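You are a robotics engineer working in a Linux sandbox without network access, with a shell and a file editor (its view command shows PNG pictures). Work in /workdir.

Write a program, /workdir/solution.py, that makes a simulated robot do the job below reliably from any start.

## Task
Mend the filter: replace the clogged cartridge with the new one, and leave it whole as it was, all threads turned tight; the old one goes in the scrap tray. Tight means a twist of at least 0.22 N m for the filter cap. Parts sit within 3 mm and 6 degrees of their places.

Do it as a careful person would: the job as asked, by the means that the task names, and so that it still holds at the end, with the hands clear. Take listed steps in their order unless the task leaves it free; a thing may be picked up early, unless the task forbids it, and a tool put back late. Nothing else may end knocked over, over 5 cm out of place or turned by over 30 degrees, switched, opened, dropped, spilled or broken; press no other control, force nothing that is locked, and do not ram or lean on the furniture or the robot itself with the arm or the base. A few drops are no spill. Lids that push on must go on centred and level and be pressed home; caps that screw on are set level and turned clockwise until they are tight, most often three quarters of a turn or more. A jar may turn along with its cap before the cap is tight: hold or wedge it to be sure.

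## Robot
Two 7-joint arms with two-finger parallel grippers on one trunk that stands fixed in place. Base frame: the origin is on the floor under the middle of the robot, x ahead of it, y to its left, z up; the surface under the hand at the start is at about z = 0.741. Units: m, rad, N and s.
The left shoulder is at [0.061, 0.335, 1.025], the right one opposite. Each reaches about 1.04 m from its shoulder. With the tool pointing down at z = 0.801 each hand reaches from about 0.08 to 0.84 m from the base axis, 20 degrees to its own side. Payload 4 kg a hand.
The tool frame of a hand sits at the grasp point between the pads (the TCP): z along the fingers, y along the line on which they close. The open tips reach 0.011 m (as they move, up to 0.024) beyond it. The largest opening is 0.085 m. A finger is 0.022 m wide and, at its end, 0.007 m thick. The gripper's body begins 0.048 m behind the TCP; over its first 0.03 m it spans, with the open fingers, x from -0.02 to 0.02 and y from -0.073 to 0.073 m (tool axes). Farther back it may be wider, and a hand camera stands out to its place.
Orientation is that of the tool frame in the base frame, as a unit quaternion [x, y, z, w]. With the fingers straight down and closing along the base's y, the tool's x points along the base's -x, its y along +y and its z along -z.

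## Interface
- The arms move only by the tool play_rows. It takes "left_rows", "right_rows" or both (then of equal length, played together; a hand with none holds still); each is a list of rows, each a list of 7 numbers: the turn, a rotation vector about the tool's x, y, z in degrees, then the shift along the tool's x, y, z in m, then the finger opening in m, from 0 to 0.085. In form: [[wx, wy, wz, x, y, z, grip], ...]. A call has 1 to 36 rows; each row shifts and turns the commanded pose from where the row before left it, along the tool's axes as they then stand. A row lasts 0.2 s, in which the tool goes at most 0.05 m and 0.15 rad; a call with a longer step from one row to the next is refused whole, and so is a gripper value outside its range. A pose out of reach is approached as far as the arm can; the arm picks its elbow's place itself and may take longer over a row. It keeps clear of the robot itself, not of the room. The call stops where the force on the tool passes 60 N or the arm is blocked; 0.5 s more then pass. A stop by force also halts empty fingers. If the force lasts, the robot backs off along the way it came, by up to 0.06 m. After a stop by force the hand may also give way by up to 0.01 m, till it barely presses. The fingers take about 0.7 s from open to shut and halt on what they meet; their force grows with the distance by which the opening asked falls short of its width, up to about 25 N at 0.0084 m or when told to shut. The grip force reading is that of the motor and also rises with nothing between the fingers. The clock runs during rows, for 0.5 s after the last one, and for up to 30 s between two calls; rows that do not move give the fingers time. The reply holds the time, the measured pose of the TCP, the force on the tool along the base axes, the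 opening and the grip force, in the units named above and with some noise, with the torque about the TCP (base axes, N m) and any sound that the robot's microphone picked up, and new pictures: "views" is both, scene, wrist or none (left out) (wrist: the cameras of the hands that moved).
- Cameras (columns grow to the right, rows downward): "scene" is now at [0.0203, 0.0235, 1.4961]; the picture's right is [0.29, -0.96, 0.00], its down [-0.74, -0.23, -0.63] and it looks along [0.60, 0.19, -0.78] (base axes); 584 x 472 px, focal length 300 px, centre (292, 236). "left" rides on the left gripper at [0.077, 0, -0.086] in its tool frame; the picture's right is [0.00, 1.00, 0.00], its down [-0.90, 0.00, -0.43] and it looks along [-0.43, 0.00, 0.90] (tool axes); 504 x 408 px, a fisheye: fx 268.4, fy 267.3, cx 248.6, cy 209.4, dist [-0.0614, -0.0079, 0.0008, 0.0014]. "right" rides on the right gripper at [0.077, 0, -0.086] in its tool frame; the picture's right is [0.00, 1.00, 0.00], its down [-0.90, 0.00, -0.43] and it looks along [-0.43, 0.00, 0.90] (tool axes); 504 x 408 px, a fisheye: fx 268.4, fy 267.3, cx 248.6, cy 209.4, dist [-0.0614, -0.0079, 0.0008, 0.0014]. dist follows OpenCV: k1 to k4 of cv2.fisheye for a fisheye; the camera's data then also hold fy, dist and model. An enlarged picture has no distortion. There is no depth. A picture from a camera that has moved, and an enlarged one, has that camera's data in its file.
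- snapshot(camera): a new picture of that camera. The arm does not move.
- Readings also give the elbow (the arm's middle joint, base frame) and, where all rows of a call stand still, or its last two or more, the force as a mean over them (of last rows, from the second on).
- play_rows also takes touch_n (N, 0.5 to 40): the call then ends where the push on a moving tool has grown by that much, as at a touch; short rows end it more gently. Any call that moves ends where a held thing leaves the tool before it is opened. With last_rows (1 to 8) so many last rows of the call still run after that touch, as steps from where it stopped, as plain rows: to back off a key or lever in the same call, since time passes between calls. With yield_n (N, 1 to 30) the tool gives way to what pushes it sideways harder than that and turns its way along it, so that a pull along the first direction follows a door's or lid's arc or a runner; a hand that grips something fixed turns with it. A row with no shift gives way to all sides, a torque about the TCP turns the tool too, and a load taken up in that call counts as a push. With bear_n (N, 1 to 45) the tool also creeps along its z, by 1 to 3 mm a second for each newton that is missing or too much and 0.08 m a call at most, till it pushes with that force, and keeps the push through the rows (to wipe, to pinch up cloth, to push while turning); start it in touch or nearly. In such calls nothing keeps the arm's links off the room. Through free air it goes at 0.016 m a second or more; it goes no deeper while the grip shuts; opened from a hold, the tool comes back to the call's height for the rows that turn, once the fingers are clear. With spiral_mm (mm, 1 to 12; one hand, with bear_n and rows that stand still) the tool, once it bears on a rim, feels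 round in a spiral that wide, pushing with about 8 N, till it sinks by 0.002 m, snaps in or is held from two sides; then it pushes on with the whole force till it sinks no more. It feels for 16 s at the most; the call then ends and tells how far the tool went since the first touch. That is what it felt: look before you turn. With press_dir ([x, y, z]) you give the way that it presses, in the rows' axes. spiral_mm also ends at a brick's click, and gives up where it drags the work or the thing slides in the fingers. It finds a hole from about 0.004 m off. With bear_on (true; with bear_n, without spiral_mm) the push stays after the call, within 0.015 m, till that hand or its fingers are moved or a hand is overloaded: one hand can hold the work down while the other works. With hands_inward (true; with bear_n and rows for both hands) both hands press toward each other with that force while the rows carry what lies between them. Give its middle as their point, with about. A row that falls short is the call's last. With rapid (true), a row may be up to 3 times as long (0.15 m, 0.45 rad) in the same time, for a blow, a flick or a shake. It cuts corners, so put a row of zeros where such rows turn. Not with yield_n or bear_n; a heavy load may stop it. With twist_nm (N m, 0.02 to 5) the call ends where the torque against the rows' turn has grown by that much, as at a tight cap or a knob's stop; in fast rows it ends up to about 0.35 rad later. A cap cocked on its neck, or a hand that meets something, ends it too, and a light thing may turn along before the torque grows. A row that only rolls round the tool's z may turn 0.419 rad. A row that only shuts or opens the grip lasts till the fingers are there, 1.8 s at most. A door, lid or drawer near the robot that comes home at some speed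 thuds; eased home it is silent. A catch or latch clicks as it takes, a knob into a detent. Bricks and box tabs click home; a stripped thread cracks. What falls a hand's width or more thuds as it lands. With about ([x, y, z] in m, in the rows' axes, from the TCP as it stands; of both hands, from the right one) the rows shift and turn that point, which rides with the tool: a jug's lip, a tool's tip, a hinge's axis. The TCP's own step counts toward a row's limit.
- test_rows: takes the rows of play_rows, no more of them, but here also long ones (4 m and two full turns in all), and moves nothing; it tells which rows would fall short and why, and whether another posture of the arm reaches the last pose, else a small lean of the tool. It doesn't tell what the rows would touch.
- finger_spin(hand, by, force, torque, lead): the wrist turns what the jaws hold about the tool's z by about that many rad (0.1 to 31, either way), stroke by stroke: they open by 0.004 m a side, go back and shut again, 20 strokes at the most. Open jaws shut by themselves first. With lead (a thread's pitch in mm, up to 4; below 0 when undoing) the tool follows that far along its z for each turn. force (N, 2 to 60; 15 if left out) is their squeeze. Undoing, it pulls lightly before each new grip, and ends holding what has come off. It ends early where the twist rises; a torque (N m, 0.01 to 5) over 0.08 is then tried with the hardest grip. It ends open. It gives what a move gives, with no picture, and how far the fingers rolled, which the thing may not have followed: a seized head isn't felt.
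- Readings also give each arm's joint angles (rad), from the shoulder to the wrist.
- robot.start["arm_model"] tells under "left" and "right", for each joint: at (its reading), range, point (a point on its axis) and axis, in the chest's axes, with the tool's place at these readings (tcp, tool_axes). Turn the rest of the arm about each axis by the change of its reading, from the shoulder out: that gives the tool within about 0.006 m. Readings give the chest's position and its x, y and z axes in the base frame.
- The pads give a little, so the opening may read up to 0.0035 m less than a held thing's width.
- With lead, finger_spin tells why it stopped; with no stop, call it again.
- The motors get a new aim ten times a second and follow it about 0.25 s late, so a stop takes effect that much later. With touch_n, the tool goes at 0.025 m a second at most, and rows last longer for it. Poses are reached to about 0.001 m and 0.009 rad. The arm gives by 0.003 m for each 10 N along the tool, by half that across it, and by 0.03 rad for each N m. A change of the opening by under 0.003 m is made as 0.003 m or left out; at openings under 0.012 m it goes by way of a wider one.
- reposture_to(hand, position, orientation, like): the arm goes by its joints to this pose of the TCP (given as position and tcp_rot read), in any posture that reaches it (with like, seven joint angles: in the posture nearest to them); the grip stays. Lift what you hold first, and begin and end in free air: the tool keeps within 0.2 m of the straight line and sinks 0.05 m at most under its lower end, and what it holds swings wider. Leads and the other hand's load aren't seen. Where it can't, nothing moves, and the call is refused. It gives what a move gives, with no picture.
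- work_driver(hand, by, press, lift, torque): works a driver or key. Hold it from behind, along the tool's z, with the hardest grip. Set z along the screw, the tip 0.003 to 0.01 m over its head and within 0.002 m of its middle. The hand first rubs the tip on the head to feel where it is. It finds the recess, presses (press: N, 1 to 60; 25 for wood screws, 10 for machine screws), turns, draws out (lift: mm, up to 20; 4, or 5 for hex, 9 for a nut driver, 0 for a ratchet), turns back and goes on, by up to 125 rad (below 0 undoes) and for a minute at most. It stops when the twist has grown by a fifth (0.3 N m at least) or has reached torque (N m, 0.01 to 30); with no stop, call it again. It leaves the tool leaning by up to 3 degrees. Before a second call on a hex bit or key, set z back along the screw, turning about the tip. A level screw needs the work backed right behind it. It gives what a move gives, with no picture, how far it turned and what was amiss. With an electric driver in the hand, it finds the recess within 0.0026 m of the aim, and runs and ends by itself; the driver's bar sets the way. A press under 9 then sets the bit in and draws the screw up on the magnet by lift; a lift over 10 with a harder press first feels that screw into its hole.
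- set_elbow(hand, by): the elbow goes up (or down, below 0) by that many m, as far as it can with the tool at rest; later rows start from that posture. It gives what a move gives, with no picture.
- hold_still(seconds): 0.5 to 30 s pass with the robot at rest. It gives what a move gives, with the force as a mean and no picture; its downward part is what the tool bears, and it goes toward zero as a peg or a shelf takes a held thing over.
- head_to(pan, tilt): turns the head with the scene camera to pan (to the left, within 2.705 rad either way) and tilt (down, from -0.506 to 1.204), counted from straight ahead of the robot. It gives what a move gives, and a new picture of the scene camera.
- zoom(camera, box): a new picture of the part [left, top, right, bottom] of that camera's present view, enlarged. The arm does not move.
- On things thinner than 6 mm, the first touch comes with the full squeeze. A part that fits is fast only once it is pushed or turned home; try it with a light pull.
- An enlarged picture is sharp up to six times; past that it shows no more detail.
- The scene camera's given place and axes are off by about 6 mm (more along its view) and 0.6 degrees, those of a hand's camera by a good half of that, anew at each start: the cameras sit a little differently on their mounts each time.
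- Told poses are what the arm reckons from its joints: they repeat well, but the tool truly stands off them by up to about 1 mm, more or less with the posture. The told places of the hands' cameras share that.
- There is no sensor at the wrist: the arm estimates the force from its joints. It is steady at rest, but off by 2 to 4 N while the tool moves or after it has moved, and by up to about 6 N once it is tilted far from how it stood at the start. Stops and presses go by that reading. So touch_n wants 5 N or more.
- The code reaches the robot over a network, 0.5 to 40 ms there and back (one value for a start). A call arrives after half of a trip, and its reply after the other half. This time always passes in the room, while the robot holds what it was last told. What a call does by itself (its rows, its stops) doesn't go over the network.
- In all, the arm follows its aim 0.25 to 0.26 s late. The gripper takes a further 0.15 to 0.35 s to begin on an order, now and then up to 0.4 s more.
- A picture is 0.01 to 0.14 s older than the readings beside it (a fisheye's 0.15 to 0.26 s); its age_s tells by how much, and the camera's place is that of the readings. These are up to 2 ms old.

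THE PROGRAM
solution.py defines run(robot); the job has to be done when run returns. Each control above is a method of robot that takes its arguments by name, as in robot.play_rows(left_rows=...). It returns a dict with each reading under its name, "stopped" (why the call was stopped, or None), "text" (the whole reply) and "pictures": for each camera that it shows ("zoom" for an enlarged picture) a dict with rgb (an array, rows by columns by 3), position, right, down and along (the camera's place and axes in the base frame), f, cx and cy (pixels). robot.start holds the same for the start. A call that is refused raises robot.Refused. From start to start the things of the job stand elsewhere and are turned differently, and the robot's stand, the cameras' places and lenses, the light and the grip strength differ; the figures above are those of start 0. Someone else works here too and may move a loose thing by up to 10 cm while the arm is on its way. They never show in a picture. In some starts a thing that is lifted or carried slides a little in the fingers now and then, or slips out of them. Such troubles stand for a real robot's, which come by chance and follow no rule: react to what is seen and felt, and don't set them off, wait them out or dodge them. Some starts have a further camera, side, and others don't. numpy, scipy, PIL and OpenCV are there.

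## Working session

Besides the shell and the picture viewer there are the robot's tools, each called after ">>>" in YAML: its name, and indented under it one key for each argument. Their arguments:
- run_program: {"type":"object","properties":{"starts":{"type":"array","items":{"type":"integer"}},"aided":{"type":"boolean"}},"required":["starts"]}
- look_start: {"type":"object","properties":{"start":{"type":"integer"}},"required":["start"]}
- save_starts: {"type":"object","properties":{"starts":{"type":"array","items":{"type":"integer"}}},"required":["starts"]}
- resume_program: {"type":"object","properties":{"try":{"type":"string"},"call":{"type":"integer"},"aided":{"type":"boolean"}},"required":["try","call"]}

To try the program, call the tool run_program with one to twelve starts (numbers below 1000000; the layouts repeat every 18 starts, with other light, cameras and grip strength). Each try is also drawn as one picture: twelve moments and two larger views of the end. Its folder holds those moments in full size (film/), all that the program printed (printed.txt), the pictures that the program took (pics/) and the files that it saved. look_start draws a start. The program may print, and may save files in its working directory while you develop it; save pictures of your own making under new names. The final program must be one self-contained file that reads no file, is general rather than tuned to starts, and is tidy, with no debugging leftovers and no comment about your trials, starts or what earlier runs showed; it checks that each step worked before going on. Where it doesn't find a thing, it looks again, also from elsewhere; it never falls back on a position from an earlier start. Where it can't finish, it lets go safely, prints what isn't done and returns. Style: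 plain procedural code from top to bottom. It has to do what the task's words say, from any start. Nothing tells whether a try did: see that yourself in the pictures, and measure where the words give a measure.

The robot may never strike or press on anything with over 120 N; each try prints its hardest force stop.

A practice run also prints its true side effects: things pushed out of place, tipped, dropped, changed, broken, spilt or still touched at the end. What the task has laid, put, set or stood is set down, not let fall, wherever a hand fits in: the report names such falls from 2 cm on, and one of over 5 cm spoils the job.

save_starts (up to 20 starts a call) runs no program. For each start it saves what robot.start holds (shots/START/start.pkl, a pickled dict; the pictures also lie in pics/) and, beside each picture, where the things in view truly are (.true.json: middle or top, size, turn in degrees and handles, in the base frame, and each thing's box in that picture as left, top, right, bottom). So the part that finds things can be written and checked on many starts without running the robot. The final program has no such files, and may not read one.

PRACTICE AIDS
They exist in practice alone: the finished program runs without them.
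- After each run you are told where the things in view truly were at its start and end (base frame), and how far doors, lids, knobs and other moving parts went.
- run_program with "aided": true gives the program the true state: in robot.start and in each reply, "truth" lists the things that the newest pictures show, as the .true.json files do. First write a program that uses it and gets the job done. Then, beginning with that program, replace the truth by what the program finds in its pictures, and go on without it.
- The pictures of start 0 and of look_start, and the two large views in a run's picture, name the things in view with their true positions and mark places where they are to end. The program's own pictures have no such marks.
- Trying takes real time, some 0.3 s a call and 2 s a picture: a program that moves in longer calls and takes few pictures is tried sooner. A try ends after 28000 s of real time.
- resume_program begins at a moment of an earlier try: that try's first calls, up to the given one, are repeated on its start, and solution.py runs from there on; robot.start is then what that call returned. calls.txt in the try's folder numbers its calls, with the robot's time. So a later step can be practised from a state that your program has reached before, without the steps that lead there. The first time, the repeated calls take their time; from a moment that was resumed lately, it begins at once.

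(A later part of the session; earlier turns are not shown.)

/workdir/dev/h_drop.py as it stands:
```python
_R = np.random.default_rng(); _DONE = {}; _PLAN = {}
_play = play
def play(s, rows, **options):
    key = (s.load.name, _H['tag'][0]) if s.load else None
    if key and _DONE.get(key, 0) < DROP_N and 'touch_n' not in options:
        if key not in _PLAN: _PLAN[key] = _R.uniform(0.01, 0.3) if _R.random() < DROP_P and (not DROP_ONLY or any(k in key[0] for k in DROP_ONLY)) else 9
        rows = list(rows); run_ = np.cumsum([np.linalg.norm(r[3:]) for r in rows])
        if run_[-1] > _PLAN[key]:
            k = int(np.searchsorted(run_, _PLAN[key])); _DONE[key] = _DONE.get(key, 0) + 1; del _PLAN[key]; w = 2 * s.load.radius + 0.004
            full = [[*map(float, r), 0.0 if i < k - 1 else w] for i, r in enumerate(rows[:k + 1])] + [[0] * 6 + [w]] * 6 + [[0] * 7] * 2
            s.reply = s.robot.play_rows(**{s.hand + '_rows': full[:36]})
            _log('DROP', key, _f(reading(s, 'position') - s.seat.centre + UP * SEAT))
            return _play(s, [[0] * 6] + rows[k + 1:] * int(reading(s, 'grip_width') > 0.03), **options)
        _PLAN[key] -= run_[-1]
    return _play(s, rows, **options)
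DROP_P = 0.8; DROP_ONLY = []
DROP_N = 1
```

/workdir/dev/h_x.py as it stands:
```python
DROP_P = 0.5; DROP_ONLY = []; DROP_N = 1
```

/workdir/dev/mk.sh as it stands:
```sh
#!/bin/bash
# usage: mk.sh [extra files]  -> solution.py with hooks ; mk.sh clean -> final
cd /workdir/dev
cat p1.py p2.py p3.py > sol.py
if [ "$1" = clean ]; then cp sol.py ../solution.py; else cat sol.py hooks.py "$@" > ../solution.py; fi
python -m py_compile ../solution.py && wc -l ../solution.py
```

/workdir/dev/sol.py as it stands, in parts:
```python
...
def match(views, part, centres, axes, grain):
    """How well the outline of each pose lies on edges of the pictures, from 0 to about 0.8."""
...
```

```bash
cd /workdir && awk '/> unscrew/{c++} c==1' runs/020_start107/log.txt | grep -E "#|TRUE|< fit|< loc" | sed 's/^ *//' | cut -c1-130 | head -22; echo; awk '/> screw_on/{c++} c==1' runs/019_start1/log.txt | grep -E "#|TRUE|feels" | sed 's/^ *//' | cut -c1-130 | grep -B6 -A14 -m1 "> feels"; cat dev/sc2.py; python dev/sc2.py 020
```

```text
#36 t56.6 [0.5258, 0.1241, 0.9472] F [0.1, 0.2, -1.0] Tz -0.15 w 0.0853  
#37 t58.3 [0.5258, 0.124, 0.947] F [0.0, 0.2, -0.9] Tz -0.14 w 0.0853  
< fit_upright = True cap[0.5259, 0.1238, 0.8789][0.0, 0.0, 1.0]
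< locate = None cap[0.5259, 0.1238, 0.8789][0.0, 0.0, 1.0]
#39 t59.7 [0.5258, 0.1235, 0.9467] F [0.1, 0.0, -1.1] Tz -0.08 w 0.0745  
#40 t63.0 [0.5263, 0.1239, 0.9271] F [-0.6, 0.0, 0.8] Tz 0.0 w 0.0745  
#41 t63.8 [0.5252, 0.1245, 0.9183] F [-1.4, -0.5, 1.1] Tz -0.09 w 0.0745  
#42 t65.3 [0.5267, 0.1236, 0.8937] F [-0.4, -0.5, 2.2] Tz 0.09 w 0.0745  
#43 t67.1 [0.5264, 0.1239, 0.894] F [0.6, -0.9, 0.7] Tz -0.05 w 0.058  
#44 t69.7 [0.5252, 0.1231, 0.8945] F [-4.6, 2.7, -1.3] Tz -0.11 w 0.058  
#45 t70.4 [0.5252, 0.123, 0.8945] F [-3.4, 2.8, -6.5] Tz -0.09 w 0.058  
#46 t72.5 [0.5252, 0.1229, 0.8946] F [-0.9, -0.1, 0.5] Tz -0.12 w 0.0742  
#47 t75.4 [0.5266, 0.1244, 0.8975] F [-0.9, -1.6, -0.1] Tz -0.15 w 0.0742  
#48 t76.1 [0.5261, 0.1224, 0.8945] F [0.0, 0.1, 0.6] Tz -0.08 w 0.0742  
#49 t77.9 [0.5259, 0.1228, 0.8942] F [-0.1, -0.1, 0.3] Tz -0.16 w 0.058  
#50 t80.5 [0.5256, 0.1239, 0.8948] F [-1.9, 3.3, -0.1] Tz -0.04 w 0.058  
#51 t81.2 [0.5247, 0.1222, 0.8949] F [-1.4, 1.9, -4.7] Tz -0.13 w 0.058  
#52 t83.3 [0.5239, 0.1219, 0.8946] F [0.0, -0.4, -0.1] Tz -0.16 w 0.0742  
#53 t86.2 [0.5263, 0.1239, 0.8974] F [-1.7, -1.2, -0.7] Tz -0.1 w 0.0742  
#54 t86.9 [0.5254, 0.1228, 0.8945] F [-1.1, -0.6, 0.0] Tz -0.06 w 0.0742  
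#55 t88.4 [0.5252, 0.123, 0.8946] F [-1.0, -0.9, -0.1] Tz -0.07 w 0.0576  
#56 t91.0 [0.5241, 0.1203, 0.8956] F [-5.1, -1.9, -0.6] Tz 0.0 w 0.0576  

#496 t811.1 [0.5437, 0.0521, 0.8952] F [2.2, -2.1, -1.0] Tz -0.15 w 0.0578  
#497 t812.4 [0.5425, 0.0521, 0.8949] F [-1.0, -1.9, -1.0] Tz -0.12 w 0.0745  
#498 t815.1 [0.5425, 0.0521, 0.8947] F [-0.7, -1.8, 0.3] Tz 0.07 w 0.0745  
#499 t815.8 [0.5427, 0.0525, 0.8948] F [-0.7, -1.6, 0.6] Tz 0.08 w 0.0745  
#500 t817.6 [0.5435, 0.0522, 0.8954] F [-1.5, -0.6, 0.9] Tz 0.08 w 0.0578  
#501 t823.5 [0.5419, 0.0506, 0.895] F [-2.9, -3.1, 0.4] Tz -0.54 w 0.0578 STOP 
> feels_tight 
#502 t824.2 [0.5419, 0.0506, 0.895] F [-5.0, -3.5, 0.1] Tz 0.24 w 0.0578  
#503 t825.0 [0.5419, 0.0507, 0.8951] F [-5.1, -3.1, 0.1] Tz 0.4 w 0.0578  
#504 t825.7 [0.5418, 0.0512, 0.8952] F [-5.4, -4.3, 1.3] Tz 0.4 w 0.0578  
#505 t826.4 [0.5419, 0.0513, 0.8952] F [-5.4, -4.4, 1.2] Tz 0.32 w 0.0578  
#506 t827.1 [0.5419, 0.0513, 0.8952] F [-5.0, -4.4, 2.0] Tz 0.37 w 0.0578  
#507 t827.8 [0.5418, 0.0514, 0.8952] F [-2.6, -6.1, 1.0] Tz 0.38 w 0.0578  
#508 t828.5 [0.5416, 0.0517, 0.8952] F [-2.5, -7.4, 1.2] Tz 0.24 w 0.0578  
< feels_tight = True
#509 t830.3 [0.5415, 0.0516, 0.8952] F [-1.6, -0.7, 0.1] Tz -0.09 w 0.0745  
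#510 t831.3 [0.5417, 0.0544, 0.9238] F [-0.8, -1.5, -0.2] Tz -0.23 w 0.0745  
#511 t833.2 [0.5417, 0.0545, 0.9239] F [-0.8, -1.5, -0.1] Tz -0.2 w 0.0  
#512 t834.8 [0.5419, 0.0535, 0.9164] F [-0.3, -0.9, 1.7] Tz 0.02 w 0.0 STOP 
#513 t835.5 [0.5418, 0.0535, 0.9163] F [-0.7, -0.8, 4.4] Tz 0.04 w 0.0  
#514 t836.3 [0.5419, 0.0535, 0.9163] F [-0.1, -1.3, 1.5] Tz 0.03 w 0.0  
import sys,glob,re
for r in sorted(glob.glob('/workdir/runs/%s*'%sys.argv[1])):
    on=False;prev=None;k=0;w=0
    for l in open(r+'/log.txt'):
        l=l.strip()
        if l.startswith('> screw_on'): k=0
        if l.startswith('> feels_tight'): on=True; out=[]; first=prev
        if l.startswith('#'):
            prev=round(float(re.search(r'Tz ([-\d.]+)',l)[1])*100); w2=float(re.search(r' w ([\d.]+)',l)[1]); k+= w>0.07 and w2<0.06; w=w2
            if on: out.append(prev)
        if l.startswith('< feels_tight'):
            on=False; print(r.split('/')[-1].replace('start',''),'k%d'%k,first,':',' '.join(','.join(map(str,out[i:i+1])) for i in range(0,len(out),1)),l.split()[3][0])
020_100 k9 -67 : 21 44 68 T
020_101 k9 -69 : 12 49 56 T
020_102 k9 -8 : 49 65 T
020_103 k9 -35 : 43 57 T
020_104 k9 -38 : 48 75 T
020_105 k9 -55 : 63 86 T
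020_107 k9 -38 : 28 42 59 T
020_108 k9 -50 : 57 95 T
020_109 k1 17 : 25 23 28 26 15 11 11 14 18 16 17 17 26 28 F
020_109 k9 -60 : 28 61 T
020_110 k9 -40 : 50 81 T
020_111 k9 -47 : 53 78 T
```

```bash
cd /workdir/dev && echo "DROP_P = 0.7; DROP_ONLY = ['cartridge']; DROP_N = 1" > h_x.py && ./mk.sh h_drop.py h_x.py && grep -n "blocked_later" p3.py; ls ../runs | tail -2
```

```text
1181 ../solution.py
178:            blocked_later = not upright and hand_gap(s, part, place, heading, -35) < 0.008
179:            options.append((10 * rank + 50 * blocked_later, place, heading, tilt))
020_start110
020_start111
```

>>> run_program:
  starts: [112,113,114,115,116,117,118,120,124,129]
  aided: true

```text
start 112: the program ran to its end; ended at 909 s after 559 calls; force stops 0; side effects: none; picture: runs/021_start112/film.png
truly, at the start (base frame, m): new cartridge middle [0.66, -0.116, 0.781], turned 79.0 degrees; filter bowl middle [0.557, -0.153, 0.825], turned -105.0 degrees; filter cap middle [0.557, -0.153, 0.875], turned -105.0 degrees; clogged cartridge middle [0.557, -0.153, 0.821], turned -105.0 degrees; scrap tray top [0.508, -0.303, 0.747], turned -105.0 degrees; scrap tray middle [0.508, -0.303, 0.758], turned -105.0 degrees; filter body middle [0.557, -0.153, 0.811], turned -105.0 degrees
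truly, at the end (base frame, m): new cartridge middle [0.557, -0.154, 0.821], turned 109.0 degrees; filter bowl middle [0.556, -0.153, 0.825], turned -105.0 degrees; filter cap middle [0.557, -0.153, 0.875], turned -22.0 degrees; clogged cartridge middle [0.509, -0.305, 0.785], turned 124.0 degrees; scrap tray top [0.508, -0.306, 0.747], turned -106.0 degrees; scrap tray middle [0.508, -0.306, 0.758], turned -106.0 degrees; filter body middle [0.557, -0.153, 0.811], turned -105.0 degrees; filter work board middle [0.615, -0.168, 0.739], turned -105.0 degrees; filter leaflet middle [0.779, -0.21, 0.876], turned -105.0 degrees
[135] the clogged cartridge slipped out of the fingers
[290] the clogged cartridge does not stand upright
[396] the new cartridge slipped out of the fingers
[557] The filter is mended.
calls 559 time 908.5 hand right cpu 30

start 113: the program ran to its end; ended at 605 s after 360 calls; force stops 0; side effects: none; picture: runs/021_start113/film.png
truly, at the start (base frame, m): new cartridge middle [0.51, 0.076, 0.797], turned -150.0 degrees; filter bowl middle [0.514, -0.112, 0.841], turned -96.0 degrees; filter cap middle [0.514, -0.112, 0.89], turned -96.0 degrees; clogged cartridge middle [0.514, -0.112, 0.837], turned -96.0 degrees; scrap tray top [0.487, -0.268, 0.763], turned -96.0 degrees; green coupling middle [0.605, 0.197, 0.767], turned -131.0 degrees; scrap tray middle [0.487, -0.268, 0.774], turned -96.0 degrees; filter body middle [0.514, -0.112, 0.826], turned -96.0 degrees; blue coupling middle [0.658, 0.252, 0.767], turned -98.0 degrees; orange coupling middle [0.699, 0.187, 0.767], turned -126.0 degrees
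truly, at the end (base frame, m): new cartridge middle [0.514, -0.112, 0.837], turned -176.0 degrees; filter bowl middle [0.513, -0.113, 0.841], turned -99.0 degrees; filter cap middle [0.514, -0.113, 0.89], turned 40.0 degrees; clogged cartridge middle [0.491, -0.267, 0.801], turned -119.0 degrees; scrap tray top [0.487, -0.268, 0.763], turned -96.0 degrees; scrap tray middle [0.487, -0.268, 0.774], turned -96.0 degrees; filter body middle [0.514, -0.113, 0.826], turned -97.0 degrees; filter work board middle [0.573, -0.118, 0.754], turned -96.0 degrees; filter leaflet middle [0.741, -0.136, 0.891], turned -96.0 degrees; green tube middle [0.628, 0.409, 0.762]
[128] the clogged cartridge slipped out of the fingers
[196] the new cartridge slipped out of the fingers
[358] The filter is mended.
calls 360 time 605.1 hand right cpu 21

start 114: the program ran to its end; ended at 1500 s after 1222 calls; force stops 0; side effects: none; picture: runs/021_start114/film.png
truly, at the start (base frame, m): new cartridge middle [0.732, 0.158, 0.788], turned 126.0 degrees; filter bowl middle [0.673, -0.006, 0.832], turned -101.0 degrees; filter cap middle [0.673, -0.006, 0.882], turned -101.0 degrees; clogged cartridge middle [0.673, -0.006, 0.828], turned -101.0 degrees; scrap tray top [0.633, -0.159, 0.754], turned -101.0 degrees; scrap tray middle [0.633, -0.159, 0.765], turned -101.0 degrees; filter body middle [0.673, -0.006, 0.817], turned -101.0 degrees; green coupling middle [0.793, 0.294, 0.758], turned -136.0 degrees
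truly, at the end (base frame, m): filter bowl middle [0.549, 0.03, 0.792], turned -103.0 degrees; filter cap middle [0.588, 0.136, 0.763], turned 174.0 degrees; clogged cartridge middle [0.635, -0.161, 0.792], turned -113.0 degrees; scrap tray top [0.633, -0.159, 0.754], turned -101.0 degrees
[230] the new cartridge is nowhere to be seen
[1220] Stopped because the new cartridge is nowhere to be seen. Not done: put
calls 1222 time 1499.5 hand left cpu 151

start 115: the program ran to its end; ended at 1344 s after 1075 calls; force stops 0; side effects: filter clogged was dropped, not set down; picture: runs/021_start115/film.png
truly, at the start (base frame, m): new cartridge middle [0.496, 0.206, 0.793], turned -19.0 degrees; filter bowl middle [0.502, -0.016, 0.837], turned -100.0 degrees; filter cap middle [0.502, -0.016, 0.887], turned -100.0 degrees; clogged cartridge middle [0.502, -0.016, 0.833], turned -100.0 degrees; scrap tray top [0.466, -0.17, 0.759], turned -100.0 degrees; scrap tray middle [0.466, -0.17, 0.77], turned -100.0 degrees; filter body middle [0.502, -0.016, 0.822], turned -100.0 degrees; green coupling middle [0.614, 0.287, 0.763], turned -134.0 degrees; filter work board middle [0.561, -0.026, 0.75], turned -100.0 degrees; filter leaflet middle [0.728, -0.055, 0.888], turned -100.0 degrees; blue coupling middle [0.67, 0.338, 0.763], turned -102.0 degrees; orange coupling middle [0.706, 0.271, 0.763], turned -130.0 degrees
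truly, at the end (base frame, m): new cartridge middle [0.496, 0.206, 0.793], turned -19.0 degrees; filter bowl middle [0.374, 0.018, 0.797], turned -106.0 degrees; filter cap middle [0.413, 0.121, 0.768], turned -178.0 degrees; clogged cartridge middle [0.451, -0.497, 0.766], turned -46.0 degrees; scrap tray top [0.466, -0.17, 0.759], turned -100.0 degrees; scrap tray middle [0.466, -0.17, 0.77], turned -100.0 degrees; filter body middle [0.502, -0.016, 0.822], turned -100.0 degrees
[129] the clogged cartridge slipped out of the fingers
[233] the clogged cartridge is nowhere to be seen
[1073] Stopped because the clogged cartridge is nowhere to be seen. Not done:
calls 1075 time 1344.1 hand left cpu 137

start 116: the program ran to its end; ended at 669 s after 442 calls; force stops 0; side effects: none; picture: runs/021_start116/film.png
truly, at the start (base frame, m): new cartridge middle [0.479, 0.139, 0.792], turned -103.0 degrees; filter bowl middle [0.434, -0.049, 0.836], turned -88.0 degrees; filter cap middle [0.434, -0.049, 0.886], turned -88.0 degrees; clogged cartridge middle [0.434, -0.049, 0.832], turned -88.0 degrees; scrap tray top [0.431, -0.207, 0.758], turned -88.0 degrees; scrap tray middle [0.431, -0.207, 0.769], turned -88.0 degrees; filter body middle [0.434, -0.049, 0.822], turned -88.0 degrees; filter leaflet middle [0.663, -0.039, 0.887], turned -88.0 degrees; filter work board middle [0.494, -0.046, 0.75], turned -88.0 degrees
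truly, at the end (base frame, m): new cartridge middle [0.434, -0.049, 0.832], turned -115.0 degrees; filter bowl middle [0.435, -0.049, 0.836], turned -87.0 degrees; filter cap middle [0.434, -0.049, 0.886], turned 172.0 degrees; clogged cartridge middle [0.431, -0.206, 0.796], turned -73.0 degrees; scrap tray top [0.431, -0.207, 0.758], turned -88.0 degrees; scrap tray middle [0.431, -0.207, 0.769], turned -88.0 degrees; filter body middle [0.434, -0.049, 0.822], turned -88.0 degrees; filter leaflet middle [0.663, -0.039, 0.887], turned -88.0 degrees; green tube middle [0.472, 0.483, 0.758]; filter work board middle [0.494, -0.046, 0.75], turned -88.0 degrees; blue coupling middle [0.525, 0.333, 0.762], turned -90.0 degrees; orange tube middle [0.566, 0.487, 0.758]; green coupling middle [0.463, 0.696, 0.762], turned -86.0 degrees; green coupling middle [0.48, 0.271, 0.762], turned -122.0 degrees; orange coupling middle [0.556, 0.7, 0.762], turned -87.0 degrees; orange coupling middle [0.574, 0.275, 0.762], turned -118.0 degrees
[129] the clogged cartridge slipped out of the fingers
[336] the arm did not get to its place
[440] The filter is mended.
calls 442 time 668.5 hand right cpu 17

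start 117: the program ran to its end; ended at 776 s after 462 calls; force stops 0; side effects: none; picture: runs/021_start117/film.png
truly, at the start (base frame, m): new cartridge middle [0.726, 0.171, 0.791], turned 66.0 degrees; filter bowl middle [0.64, 0.019, 0.835], turned -95.0 degrees; filter cap middle [0.64, 0.019, 0.885], turned -95.0 degrees; clogged cartridge middle [0.64, 0.019, 0.831], turned -95.0 degrees; scrap tray top [0.616, -0.138, 0.757], turned -95.0 degrees; scrap tray middle [0.616, -0.138, 0.768], turned -95.0 degrees; filter body middle [0.64, 0.019, 0.82], turned -95.0 degrees; filter work board middle [0.7, 0.014, 0.748], turned -95.0 degrees
truly, at the end (base frame, m): new cartridge middle [0.64, 0.02, 0.831], turned -139.0 degrees; filter bowl middle [0.639, 0.019, 0.835], turned -77.0 degrees; filter cap middle [0.639, 0.019, 0.885], turned 163.0 degrees; clogged cartridge middle [0.617, -0.138, 0.795], turned -112.0 degrees; scrap tray top [0.616, -0.137, 0.757], turned -95.0 degrees; filter body middle [0.639, 0.019, 0.82], turned -95.0 degrees; scrap tray middle [0.616, -0.137, 0.768], turned -95.0 degrees
[111] the arm did not get to its place
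[181] the clogged cartridge slipped out of the fingers
[250] the new cartridge slipped out of the fingers
[460] The filter is mended.
calls 462 time 776.0 hand left cpu 27

start 118: the program ran to its end; ended at 695 s after 416 calls; force stops 0; side effects: none; picture: runs/021_start118/film.png
truly, at the start (base frame, m): new cartridge middle [0.511, 0.247, 0.79], turned -76.0 degrees; filter bowl middle [0.469, 0.068, 0.834], turned -86.0 degrees; filter cap middle [0.469, 0.068, 0.884], turned -86.0 degrees; clogged cartridge middle [0.469, 0.068, 0.83], turned -86.0 degrees; scrap tray top [0.471, -0.09, 0.756], turned -86.0 degrees; scrap tray middle [0.471, -0.09, 0.767], turned -86.0 degrees; filter body middle [0.469, 0.068, 0.82], turned -86.0 degrees; filter leaflet middle [0.697, 0.085, 0.885], turned -86.0 degrees; filter work board middle [0.529, 0.073, 0.748], turned -86.0 degrees; green coupling middle [0.504, 0.389, 0.76], turned -120.0 degrees; orange coupling middle [0.598, 0.396, 0.76], turned -116.0 degrees; blue coupling middle [0.547, 0.453, 0.76], turned -88.0 degrees
truly, at the end (base frame, m): new cartridge middle [0.467, 0.068, 0.83], turned -102.0 degrees; filter bowl middle [0.468, 0.067, 0.834], turned -85.0 degrees; filter cap middle [0.468, 0.067, 0.884], turned 174.0 degrees; clogged cartridge middle [0.472, -0.09, 0.794], turned -93.0 degrees; scrap tray top [0.47, -0.09, 0.756], turned -86.0 degrees; filter body middle [0.468, 0.067, 0.82], turned -85.0 degrees; scrap tray middle [0.47, -0.09, 0.767], turned -86.0 degrees; filter work board middle [0.529, 0.073, 0.748], turned -86.0 degrees; filter leaflet middle [0.697, 0.085, 0.885], turned -86.0 degrees
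[128] the clogged cartridge slipped out of the fingers
[202] the new cartridge does not go down in its place
[207] the new cartridge slipped out of the fingers
[414] The filter is mended.
calls 416 time 694.8 hand left cpu 22

start 120: the program ran to its end; ended at 827 s after 517 calls; force stops 0; side effects: filter clogged was dropped, not set down; picture: runs/021_start120/film.png
truly, at the start (base frame, m): new cartridge middle [0.507, 0.174, 0.785], turned -135.0 degrees; filter bowl middle [0.598, -0.008, 0.829], turned -84.0 degrees; filter cap middle [0.598, -0.008, 0.878], turned -84.0 degrees; clogged cartridge middle [0.598, -0.008, 0.825], turned -84.0 degrees; scrap tray top [0.606, -0.166, 0.751], turned -84.0 degrees; scrap tray middle [0.606, -0.166, 0.762], turned -84.0 degrees; filter body middle [0.598, -0.008, 0.814], turned -84.0 degrees; green coupling middle [0.622, 0.314, 0.755], turned -118.0 degrees; filter work board middle [0.658, -0.001, 0.742], turned -84.0 degrees
truly, at the end (base frame, m): new cartridge middle [0.599, -0.007, 0.825], turned -166.0 degrees; filter bowl middle [0.599, -0.009, 0.829], turned -67.0 degrees; filter cap middle [0.598, -0.008, 0.878], turned -4.0 degrees; clogged cartridge middle [0.607, -0.166, 0.789], turned -164.0 degrees; scrap tray top [0.606, -0.166, 0.751], turned -84.0 degrees; filter body middle [0.598, -0.008, 0.814], turned -84.0 degrees; filter work board middle [0.658, -0.001, 0.742], turned -84.0 degrees
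[138] the clogged cartridge slipped out of the fingers
[276] the new cartridge does not go down in its place
[330] the new cartridge slipped out of the fingers
[515] The filter is mended.
calls 517 time 826.8 hand left cpu 39

start 124: the program ran to its end; ended at 657 s after 452 calls; force stops 0; side effects: none; picture: runs/021_start124/film.png
truly, at the start (base frame, m): new cartridge middle [0.684, 0.175, 0.784], turned 72.0 degrees; filter bowl middle [0.654, -0.001, 0.828], turned -96.0 degrees; filter cap middle [0.654, -0.001, 0.878], turned -96.0 degrees; clogged cartridge middle [0.654, -0.001, 0.824], turned -96.0 degrees; scrap tray top [0.629, -0.158, 0.75], turned -96.0 degrees; scrap tray middle [0.629, -0.158, 0.761], turned -96.0 degrees; filter body middle [0.654, -0.001, 0.814], turned -96.0 degrees
truly, at the end (base frame, m): new cartridge middle [0.655, -0.002, 0.824], turned 56.0 degrees; filter bowl middle [0.654, -0.002, 0.828], turned -92.0 degrees; filter cap middle [0.655, -0.002, 0.878], turned 166.0 degrees; clogged cartridge middle [0.63, -0.158, 0.788], turned -98.0 degrees; scrap tray top [0.629, -0.158, 0.75], turned -96.0 degrees; filter body middle [0.655, -0.002, 0.814], turned -96.0 degrees
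[128] the clogged cartridge slipped out of the fingers
[450] The filter is mended.
calls 452 time 657.2 hand left cpu 20

start 129: the program ran to its end; ended at 763 s after 448 calls; force stops 0; side effects: filter clogged was dropped, not set down; picture: runs/021_start129/film.png
truly, at the start (base frame, m): new cartridge middle [0.583, 0.283, 0.78], turned 156.0 degrees; filter bowl middle [0.524, 0.073, 0.824], turned -87.0 degrees; filter cap middle [0.524, 0.073, 0.874], turned -87.0 degrees; clogged cartridge middle [0.524, 0.073, 0.82], turned -87.0 degrees; scrap tray top [0.521, -0.086, 0.746], turned -87.0 degrees; scrap tray middle [0.521, -0.086, 0.757], turned -87.0 degrees; filter body middle [0.524, 0.073, 0.809], turned -87.0 degrees; green coupling middle [0.567, 0.393, 0.75], turned -122.0 degrees; blue coupling middle [0.612, 0.455, 0.75], turned -90.0 degrees; filter work board middle [0.584, 0.076, 0.737], turned -87.0 degrees; orange coupling middle [0.661, 0.397, 0.75], turned -118.0 degrees; filter leaflet middle [0.752, 0.084, 0.874], turned -87.0 degrees
truly, at the end (base frame, m): new cartridge middle [0.523, 0.072, 0.82], turned 61.0 degrees; filter bowl middle [0.523, 0.073, 0.824], turned -86.0 degrees; filter cap middle [0.523, 0.073, 0.874], turned 173.0 degrees; clogged cartridge middle [0.524, -0.087, 0.784], turned -37.0 degrees; scrap tray top [0.521, -0.086, 0.746], turned -88.0 degrees; filter body middle [0.523, 0.073, 0.809], turned -87.0 degrees; scrap tray middle [0.521, -0.086, 0.757], turned -88.0 degrees; filter work board middle [0.583, 0.076, 0.737], turned -87.0 degrees; filter leaflet middle [0.752, 0.084, 0.874], turned -87.0 degrees
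[132] the clogged cartridge slipped out of the fingers
[246] the new cartridge slipped out of the fingers
[446] The filter is mended.
calls 448 time 763.2 hand left cpu 28
```

```bash
cd /workdir && grep -n -o -E "TRUE.*new\[[^]]*\] t[0-9]+" runs/021_start114/log.txt | sed -E 's/TRUE.*new/new/' | head; cd dev; python ev.py 021_start114 | head -20; cd ..;  f(){ awk "/#$2 t/,/#$3 t/" runs/$1/log.txt | grep -E "#|lower =|TRUE|< choose|< fit|< loc|< guess|< end|PRINT|DROP" | sed 's/^ *//' | cut -c1-175; }; awk '/> install new/{c++} c==1' runs/021_start114/log.txt | grep -E "#|lower =|TRUE|< choose|< fit|< loc|< guess|< end|PRINT|DROP" | sed 's/^ *//' | cut -c1-175 | head -24
```

```text
5:new[0.732, 0.158, 0.788] t0
233:new[0.644, 0.255, 0.761] t90
241:new[0.785, 0.875, 0.761] t90
244:new[0.785, 0.874, 0.761] t90
== 021_start114
      #178 new rel [113, 880, 11] t90 err [42, -881, 5] t93 sc 0.20
      #187 new rel [113, 880, 11] t90 err [32, -940, -4] t95 sc 0.24
      #196 new rel [113, 880, 11] t90 err [26, -1016, 16] t87 sc 0.28
      #211 new rel [113, 880, 11] t90 err [-470, -1034, 28] t25 sc 0.12
      #220 new rel [113, 880, 11] t90 err [-432, -1090, -6] t106 sc 0.20
      #229 new rel [113, 880, 11] t90 err [44, -879, -6] t84 sc 0.21
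  #229 the new cartridge is nowhere to be seen
      #258 new rel [113, 880, 11] t90 err [44, -878, -4] t99 sc 0.21
      #273 new rel [113, 880, 11] t90 err [58, -806, -7] t87 sc 0.24
      #288 new rel [113, 880, 11] t90 err [31, -941, -4] t94 sc 0.24
      #309 new rel [113, 880, 11] t90 err [-473, -1151, 19] t100 sc 0.17
      #324 new rel [113, 880, 11] t90 err [-477, -1040, 27] t155 sc 0.11
      #339 new rel [113, 880, 11] t90 err [-433, -1091, -3] t105 sc 0.19
  #339 the new cartridge is nowhere to be seen
      #368 new rel [113, 880, 11] t90 err [44, -880, -5] t98 sc 0.23
      #383 new rel [113, 880, 11] t90 err [59, -804, -8] t93 sc 0.21
      #398 new rel [113, 880, 11] t90 err [31, -941, -3] t83 sc 0.21
      #419 new rel [113, 880, 11] t90 err [-383, -976, 1] t107 sc 0.16
      #434 new rel [113, 880, 11] t90 err [-466, -1035, 37] t154 sc 0.13
#157 t269.6 [0.6724, -0.0067, 0.9292] F [-1.4, 0.0, -0.2] Tz 0.15 w 0.0853  
#158 t270.5 [0.672, -0.0072, 0.9296] F [-1.4, -0.1, 0.1] Tz 0.16 w 0.0853  
< end_match = 0.5878 filter seat[0.6713, -0.0068, 0.7904][0.0, 0.0, 1.0]
< fit_upright = True filter seat[0.6718, -0.0062, 0.7904][0.0, 0.0, 1.0]
< locate_seat = .
#160 t272.1 [0.7343, 0.1586, 0.9303] F [-0.9, 0.4, 0.2] Tz 0.04 w 0.0853  
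#161 t273.3 [0.7361, 0.1598, 0.8761] F [-0.8, 0.6, -1.0] Tz 0.06 w 0.0853  
TRUE new[0.644, 0.255, 0.761] t90 y78
#162 t274.2 [0.736, 0.1598, 0.876] F [-0.8, 0.5, -1.3] Tz 0.07 w 0.0853  
< end_match = 0.07428 new cartridge[0.7356, 0.1592, 0.7884][0.0, 0.0, 1.0]
< fit_upright = False new cartridge[0.7356, 0.1592, 0.7884][0.0, 0.0, 1.0]
#164 t275.6 [0.7358, 0.1597, 0.9304] F [-0.8, 0.5, 0.3] Tz -0.02 w 0.0853  
#165 t277.0 [0.6058, 0.1283, 0.9997] F [-0.4, 1.6, -1.0] Tz -0.03 w 0.0853  
TRUE new[0.785, 0.875, 0.761] t90 y78
#166 t277.9 [0.6061, 0.1285, 1.0006] F [-0.5, 1.2, -0.8] Tz -0.01 w 0.0853  
#167 t279.2 [0.4936, 0.0332, 1.0005] F [-0.8, -0.6, 0.0] Tz -0.01 w 0.0853  
TRUE new[0.785, 0.874, 0.761] t90 y79
#168 t280.1 [0.4941, 0.0334, 1.0004] F [-1.0, -0.5, 0.1] Tz 0.05 w 0.0853  
#169 t281.7 [0.6147, -0.0755, 1.0] F [-0.2, 0.8, -0.5] Tz -0.1 w 0.0853  
#170 t282.6 [0.6146, -0.0749, 1.0004] F [0.1, 1.0, -0.7] Tz 0.05 w 0.0853  
< guess_poses = (([0.8048, -0.0019, 0.7741],[-0.3234, -0.8894, -0.3231]),([0.8096, -0.0657, 0.7778],[0.3131, 0.9117, -0.2659]),([0.7993, -0.1355, 0.7729],[-0.1501, -0.984, -0.
#171 t287.1 [0.8005, 0.0251, 0.9298] F [-0.1, -0.1, -0.4] Tz 0.09 w 0.0853  
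#172 t288.0 [0.8009, 0.0254, 0.9301] F [0.4, 0.8, -0.5] Tz 0.0 w 0.0853  
#174 t290.1 [0.7213, 0.074, 0.9297] F [0.4, 0.4, -0.4] Tz 0.17 w 0.0853  
```

View /workdir/runs/021_start114/film.png

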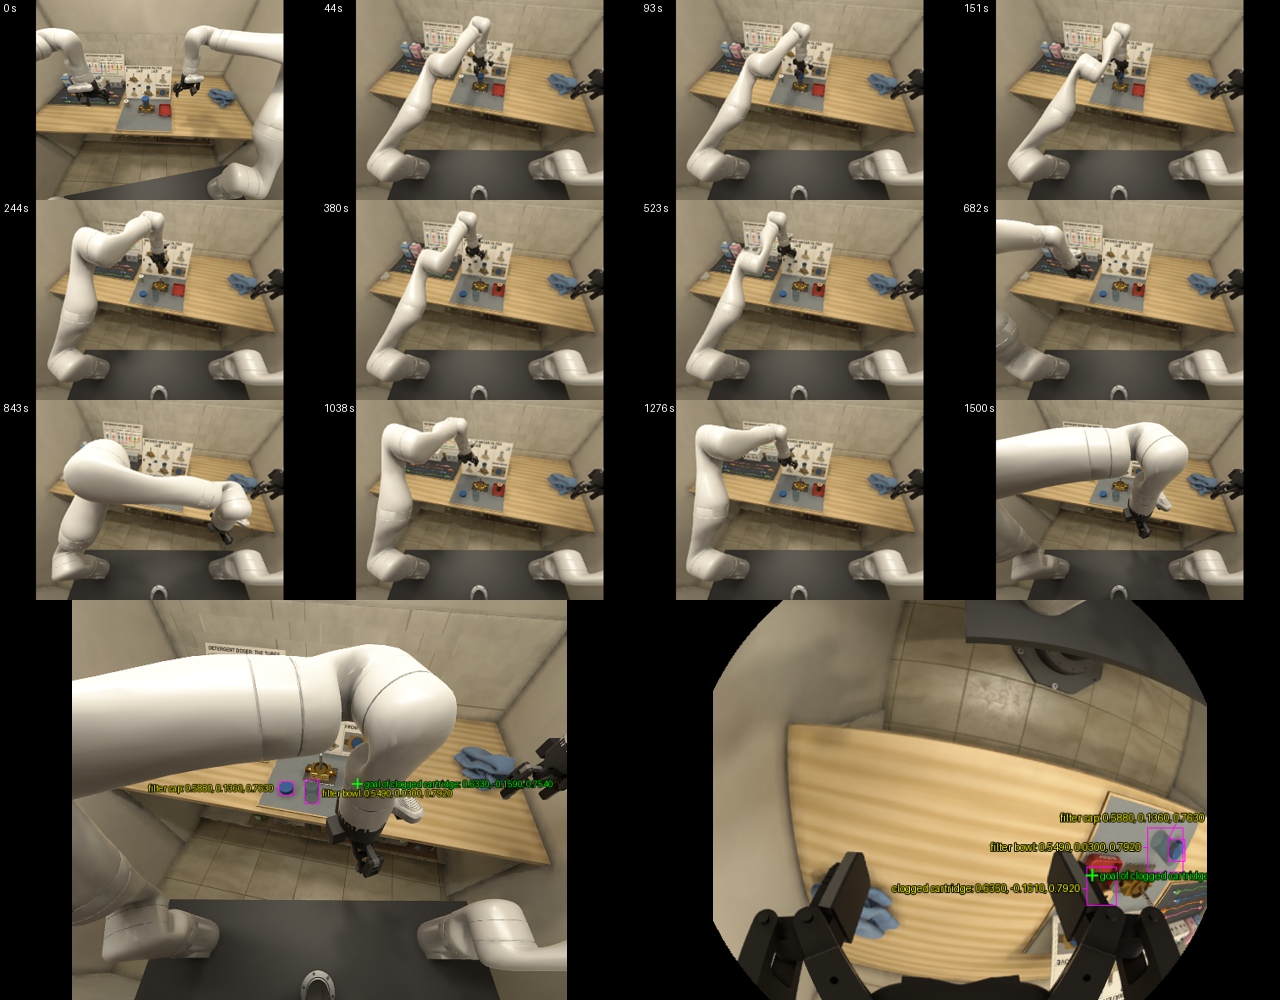

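```bash
cd /workdir && for d in runs/021*; do echo "== $d: $(grep -B1 -E "^ *DROP" $d/log.txt | grep -v '^--' | paste - - | sed -E "s/ +/ /g; s/t[0-9.]+ \[[^]]*\] F \[[^]]*\] Tz [-0-9.]+//; s/DROP \('([a-z]+)[^)]*\)/\1/; s/>> \['heard: //" | tr '\n\t' '; ') NAT: $(grep 'left the tool' $d/log.txt | grep -o -E '^ *#[0-9]+' | tr -d ' ' | tr '\n' ' ')"; done; cd dev; python ev.py 021_start112 | head -16; python ev.py 021_start120 | head; python ev.py 021_start129 | head -6
```

```text
== runs/021_start112:  #134  w 0.0 thud, thud']  clogged [-0.1054, -0.1396, 0.2489]; #395  w 0.0 thud']  new [0.0846, 0.0305, 0.2326]; NAT: 
== runs/021_start113:  #127  w 0.0   clogged [0.0014, -0.0003, 0.1891]; #195  w 0.0 thud']  new [-0.0036, 0.1867, 0.1755]; NAT: 
== runs/021_start114:  NAT: 
== runs/021_start115:  #128  w 0.0 thud, thud']  clogged [-0.0787, -0.1002, 0.2492]; NAT: 
== runs/021_start116:  #128  w 0.0   clogged [-0.0052, -0.018, 0.2347]; NAT: 
== runs/021_start117:  #180  w 0.0   clogged [-0.0004, 0.0001, 0.2179]; #249  w 0.0 thud']  new [0.0288, 0.05, 0.2334]; NAT: 
== runs/021_start118:  #127  w 0.0096   clogged [0.0009, -0.0012, 0.1441]; #195  w 0.04   new [0.0419, 0.1796, 0.0892]; #206  w 0.0 thud']  new [0.0042, 0.0183, 0.2337]; NAT: 
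== runs/021_start120:  #137  w 0.0 thud']  clogged [-0.0296, -0.1228, 0.2454]; #269  w 0.04   new [-0.0927, 0.1822, 0.0893]; NAT: #330 
== runs/021_start124:  #127  w 0.0   clogged [-0.0, -0.0004, 0.1885]; NAT: 
== runs/021_start129:  #131  w 0.0 thud']  clogged [-0.026, -0.1352, 0.2414]; #245  w 0.0 thud']  new [0.0483, 0.1722, 0.2335]; NAT: #284 
== 021_start112
  #134 DROP [-0.1054, -0.1396, 0.2489]
  #135 the clogged cartridge slipped out of the fingers
      #157 old rel [-35, -156, 23] t90 err [1, 0, 0] t90 sc 0.56
      #186 old rel [70, 130, 19] t90 err [1, 1, 0] t90 sc 0.60
      #215 old rel [73, 131, 19] t90 err [0, 1, 0] t90 sc 0.61
      #245 old rel [72, 130, 19] t90 err [1, 1, -1] t90 sc 0.61
      #274 old rel [72, 131, 19] t90 err [1, 0, -1] t90 sc 0.61
  #290 the clogged cartridge does not stand upright
      #306 old rel [72, 131, 19] t90 err [0, 1, -1] t90 sc 0.61
      #335 old rel [72, 131, 19] t90 err [1, 0, -1] t91 sc 0.63
  #395 DROP [0.0846, 0.0305, 0.2326]
  #396 the new cartridge slipped out of the fingers
      #423 new rel [80, 28, 37] t0 err [0, 0, 1] t1 sc 0.59
  #557 The filter is mended.
== 021_start120
  #137 DROP [-0.0296, -0.1228, 0.2454]
  #138 the clogged cartridge slipped out of the fingers
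      #160 old rel [-23, -336, 11] t90 err [80, 578, -10] t88 sc 0.22
      #175 old rel [-23, -336, 11] t90 err [-119, 123, -2] t90 sc 0.24
      #190 old rel [-23, -336, 11] t90 err [-173, 400, 40] t91 sc 0.22
      #211 old rel [-23, -336, 11] t90 err [1, -1, -2] t91 sc 0.46
  #269 DROP [-0.0927, 0.1822, 0.0893]
  #276 the new cartridge does not go down in its place
      #317 new rel [34, 144, 38] t0 err [1, -1, 0] t1 sc 0.39
== 021_start129
  #131 DROP [-0.026, -0.1352, 0.2414]
  #132 the clogged cartridge slipped out of the fingers
      #154 old rel [0, -158, 24] t90 err [1, 0, 0] t90 sc 0.53
      #183 old rel [-17, 152, 20] t90 err [0, 0, 0] t90 sc 0.60
  #245 DROP [0.0483, 0.1722, 0.2335]
```

```bash
cd /workdir && cat > dev/seg.sh <<'EOF'
#!/bin/bash
# seg.sh run from to [width]
awk -v a=$2 -v b=$3 '{ if (match($0,/#[0-9]+ t/)) n=substr($0,RSTART+1,RLENGTH-3)+0; if (n>=a && n<=b) print }' /workdir/runs/$1/log.txt | grep -E "#|lower =|TRUE|< choose|< fit|< guess|PRINT|DROP" | sed -E 's/^ *//; s/(< choose = \([^)]*\)).*/\1/' | cut -c1-${4:-130}
EOF
chmod +x dev/seg.sh; dev/seg.sh 021_start118 190 202; grep "< fit_upright = True filter seat" runs/021_start118/log.txt | sed 's/^ *//'; echo; dev/seg.sh 021_start120 271 276; grep "< fit_upright = True filter seat" runs/021_start120/log.txt | sed 's/^ *//'; echo; dev/seg.sh 021_start116 331 336 200; echo;  dev/seg.sh 021_start117 106 111
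```

```text
#190 t293.3 [0.5134, 0.2499, 0.9326] F [1.4, -0.2, 0.5] Tz -0.04 w 0.06  
#191 t294.0 [0.5111, 0.2465, 0.9321] F [1.1, 1.0, 1.0] Tz -0.02 w 0.06  
#192 t295.3 [0.5109, 0.2474, 0.8668] F [0.9, -0.4, 0.7] Tz -0.03 w 0.06  
#193 t298.0 [0.5099, 0.2464, 0.812] F [1.0, -0.5, 0.0] Tz 0.25 w 0.06  
#194 t300.0 [0.5099, 0.2466, 0.8124] F [1.1, -0.6, 0.0] Tz 0.27 w 0.0397  
#195 t303.6 [0.51, 0.2467, 0.8415] F [-0.1, -0.8, 3.7] Tz -0.02 w 0.04  
DROP ('new cartridge', 'install:new') [0.0419, 0.1796, 0.0892]
#196 t306.4 [0.5108, 0.2459, 0.9849] F [1.5, 1.0, -1.1] Tz -0.13 w 0.04  
< choose = ([0.4675, 0.0675, 0.8528],-32.79,15.12)
#198 t308.9 [0.4677, 0.067, 0.9851] F [1.3, 0.6, 0.3] Tz 0.07 w 0.04  
#199 t309.6 [0.4667, 0.0676, 0.9654] F [-0.7, 0.7, -1.3] Tz 0.07 w 0.04  
#200 t313.6 [0.4668, 0.0674, 0.9205] F [0.2, 0.8, 0.4] Tz -0.03 w 0.04 STOP 
#201 t314.3 [0.4666, 0.0672, 0.9205] F [-0.9, -0.2, 2.0] Tz 0.05 w 0.04  
#202 t315.0 [0.4666, 0.0672, 0.9205] F [0.1, -0.9, -1.5] Tz 0.05 w 0.04  
< lower = 0.06772
PRINT Trying again: the new cartridge does not go down in its place
< fit_upright = True filter seat[0.4681, 0.0671, 0.7923][0.0, 0.0, 1.0]
< fit_upright = True filter seat[0.4682, 0.0674, 0.7923][0.0, 0.0, 1.0]
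< fit_upright = True filter seat[0.4682, 0.067, 0.7923][0.0, 0.0, 1.0]
< fit_upright = True filter seat[0.468, 0.0671, 0.7923][0.0, 0.0, 1.0]

#272 t415.6 [0.5979, -0.0081, 0.9808] F [2.2, -0.2, -1.7] Tz 0.0 w 0.0392  
#273 t416.3 [0.5984, -0.0084, 0.9615] F [1.3, -0.5, 1.2] Tz 0.08 w 0.0392  
#274 t423.2 [0.5981, -0.0083, 0.8754] F [1.1, -0.5, -0.4] Tz 0.18 w 0.0389 STOP 
#275 t423.9 [0.5981, -0.0084, 0.8754] F [0.5, -0.2, 2.1] Tz 0.19 w 0.0389  
#276 t424.7 [0.5981, -0.0083, 0.8754] F [1.5, -0.7, -0.5] Tz 0.16 w 0.0389  
< lower = 0.02714
PRINT Trying again: the new cartridge does not go down in its place
< fit_upright = True filter seat[0.598, -0.0079, 0.7871][0.0, 0.0, 1.0]
< fit_upright = True filter seat[0.5984, -0.0081, 0.7871][0.0, 0.0, 1.0]
< fit_upright = True filter seat[0.5983, -0.0079, 0.7871][0.0, 0.0, 1.0]
< fit_upright = True filter seat[0.5982, -0.008, 0.7871][0.0, 0.0, 1.0]
< fit_upright = True filter seat[0.5983, -0.0079, 0.7871][0.0, 0.0, 1.0]

#331 t447.0 [0.435, -0.0502, 0.9344] F [0.3, 2.7, 0.0] Tz -0.2 w 0.0853  
TRUE bowl[0.435, -0.049, 0.836] t0 y-87
#332 t447.9 [0.435, -0.0502, 0.9343] F [0.2, 2.7, 0.1] Tz -0.2 w 0.0853  
< fit_upright = True filter seat[0.4348, -0.0493, 0.7945][0.0, 0.0, 1.0]
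< fit_upright = True bowl[0.4356, -0.049, 0.8377][0.0, 0.0, 1.0]
#334 t449.8 [0.3655, 0.0159, 0.9347] F [-0.2, 1.9, 1.7] Tz -0.1 w 0.0853  
#335 t450.5 [0.365, 0.0164, 0.935] F [-0.1, 2.1, 1.8] Tz -0.07 w 0.0853  
#336 t451.2 [0.3652, 0.0175, 0.9363] F [0.0, 2.8, 2.5] Tz -0.14 w 0.0853  
PRINT Trying again: the arm did not get to its place

#106 t183.3 [0.6387, 0.0191, 0.8603] F [-1.3, 1.3, 1.4] Tz 0.1 w 0.0759  
#107 t185.3 [0.6391, 0.019, 0.8607] F [-0.6, 0.3, 2.4] Tz -0.17 w 0.0559  
#108 t187.6 [0.6392, 0.02, 0.9941] F [1.5, 0.0, 0.6] Tz 0.0 w 0.0559  
< choose = ([0.5083, 0.032, 0.8208],-33.61,15.08)
#110 t189.6 [0.5079, 0.0326, 0.9947] F [3.5, 1.8, -0.7] Tz -0.15 w 0.0559  
#111 t191.7 [0.5076, 0.0317, 0.8441] F [-3.4, 2.3, 11.4] Tz 0.21 w 0.0559  
PRINT Trying again: the arm did not get to its place
```

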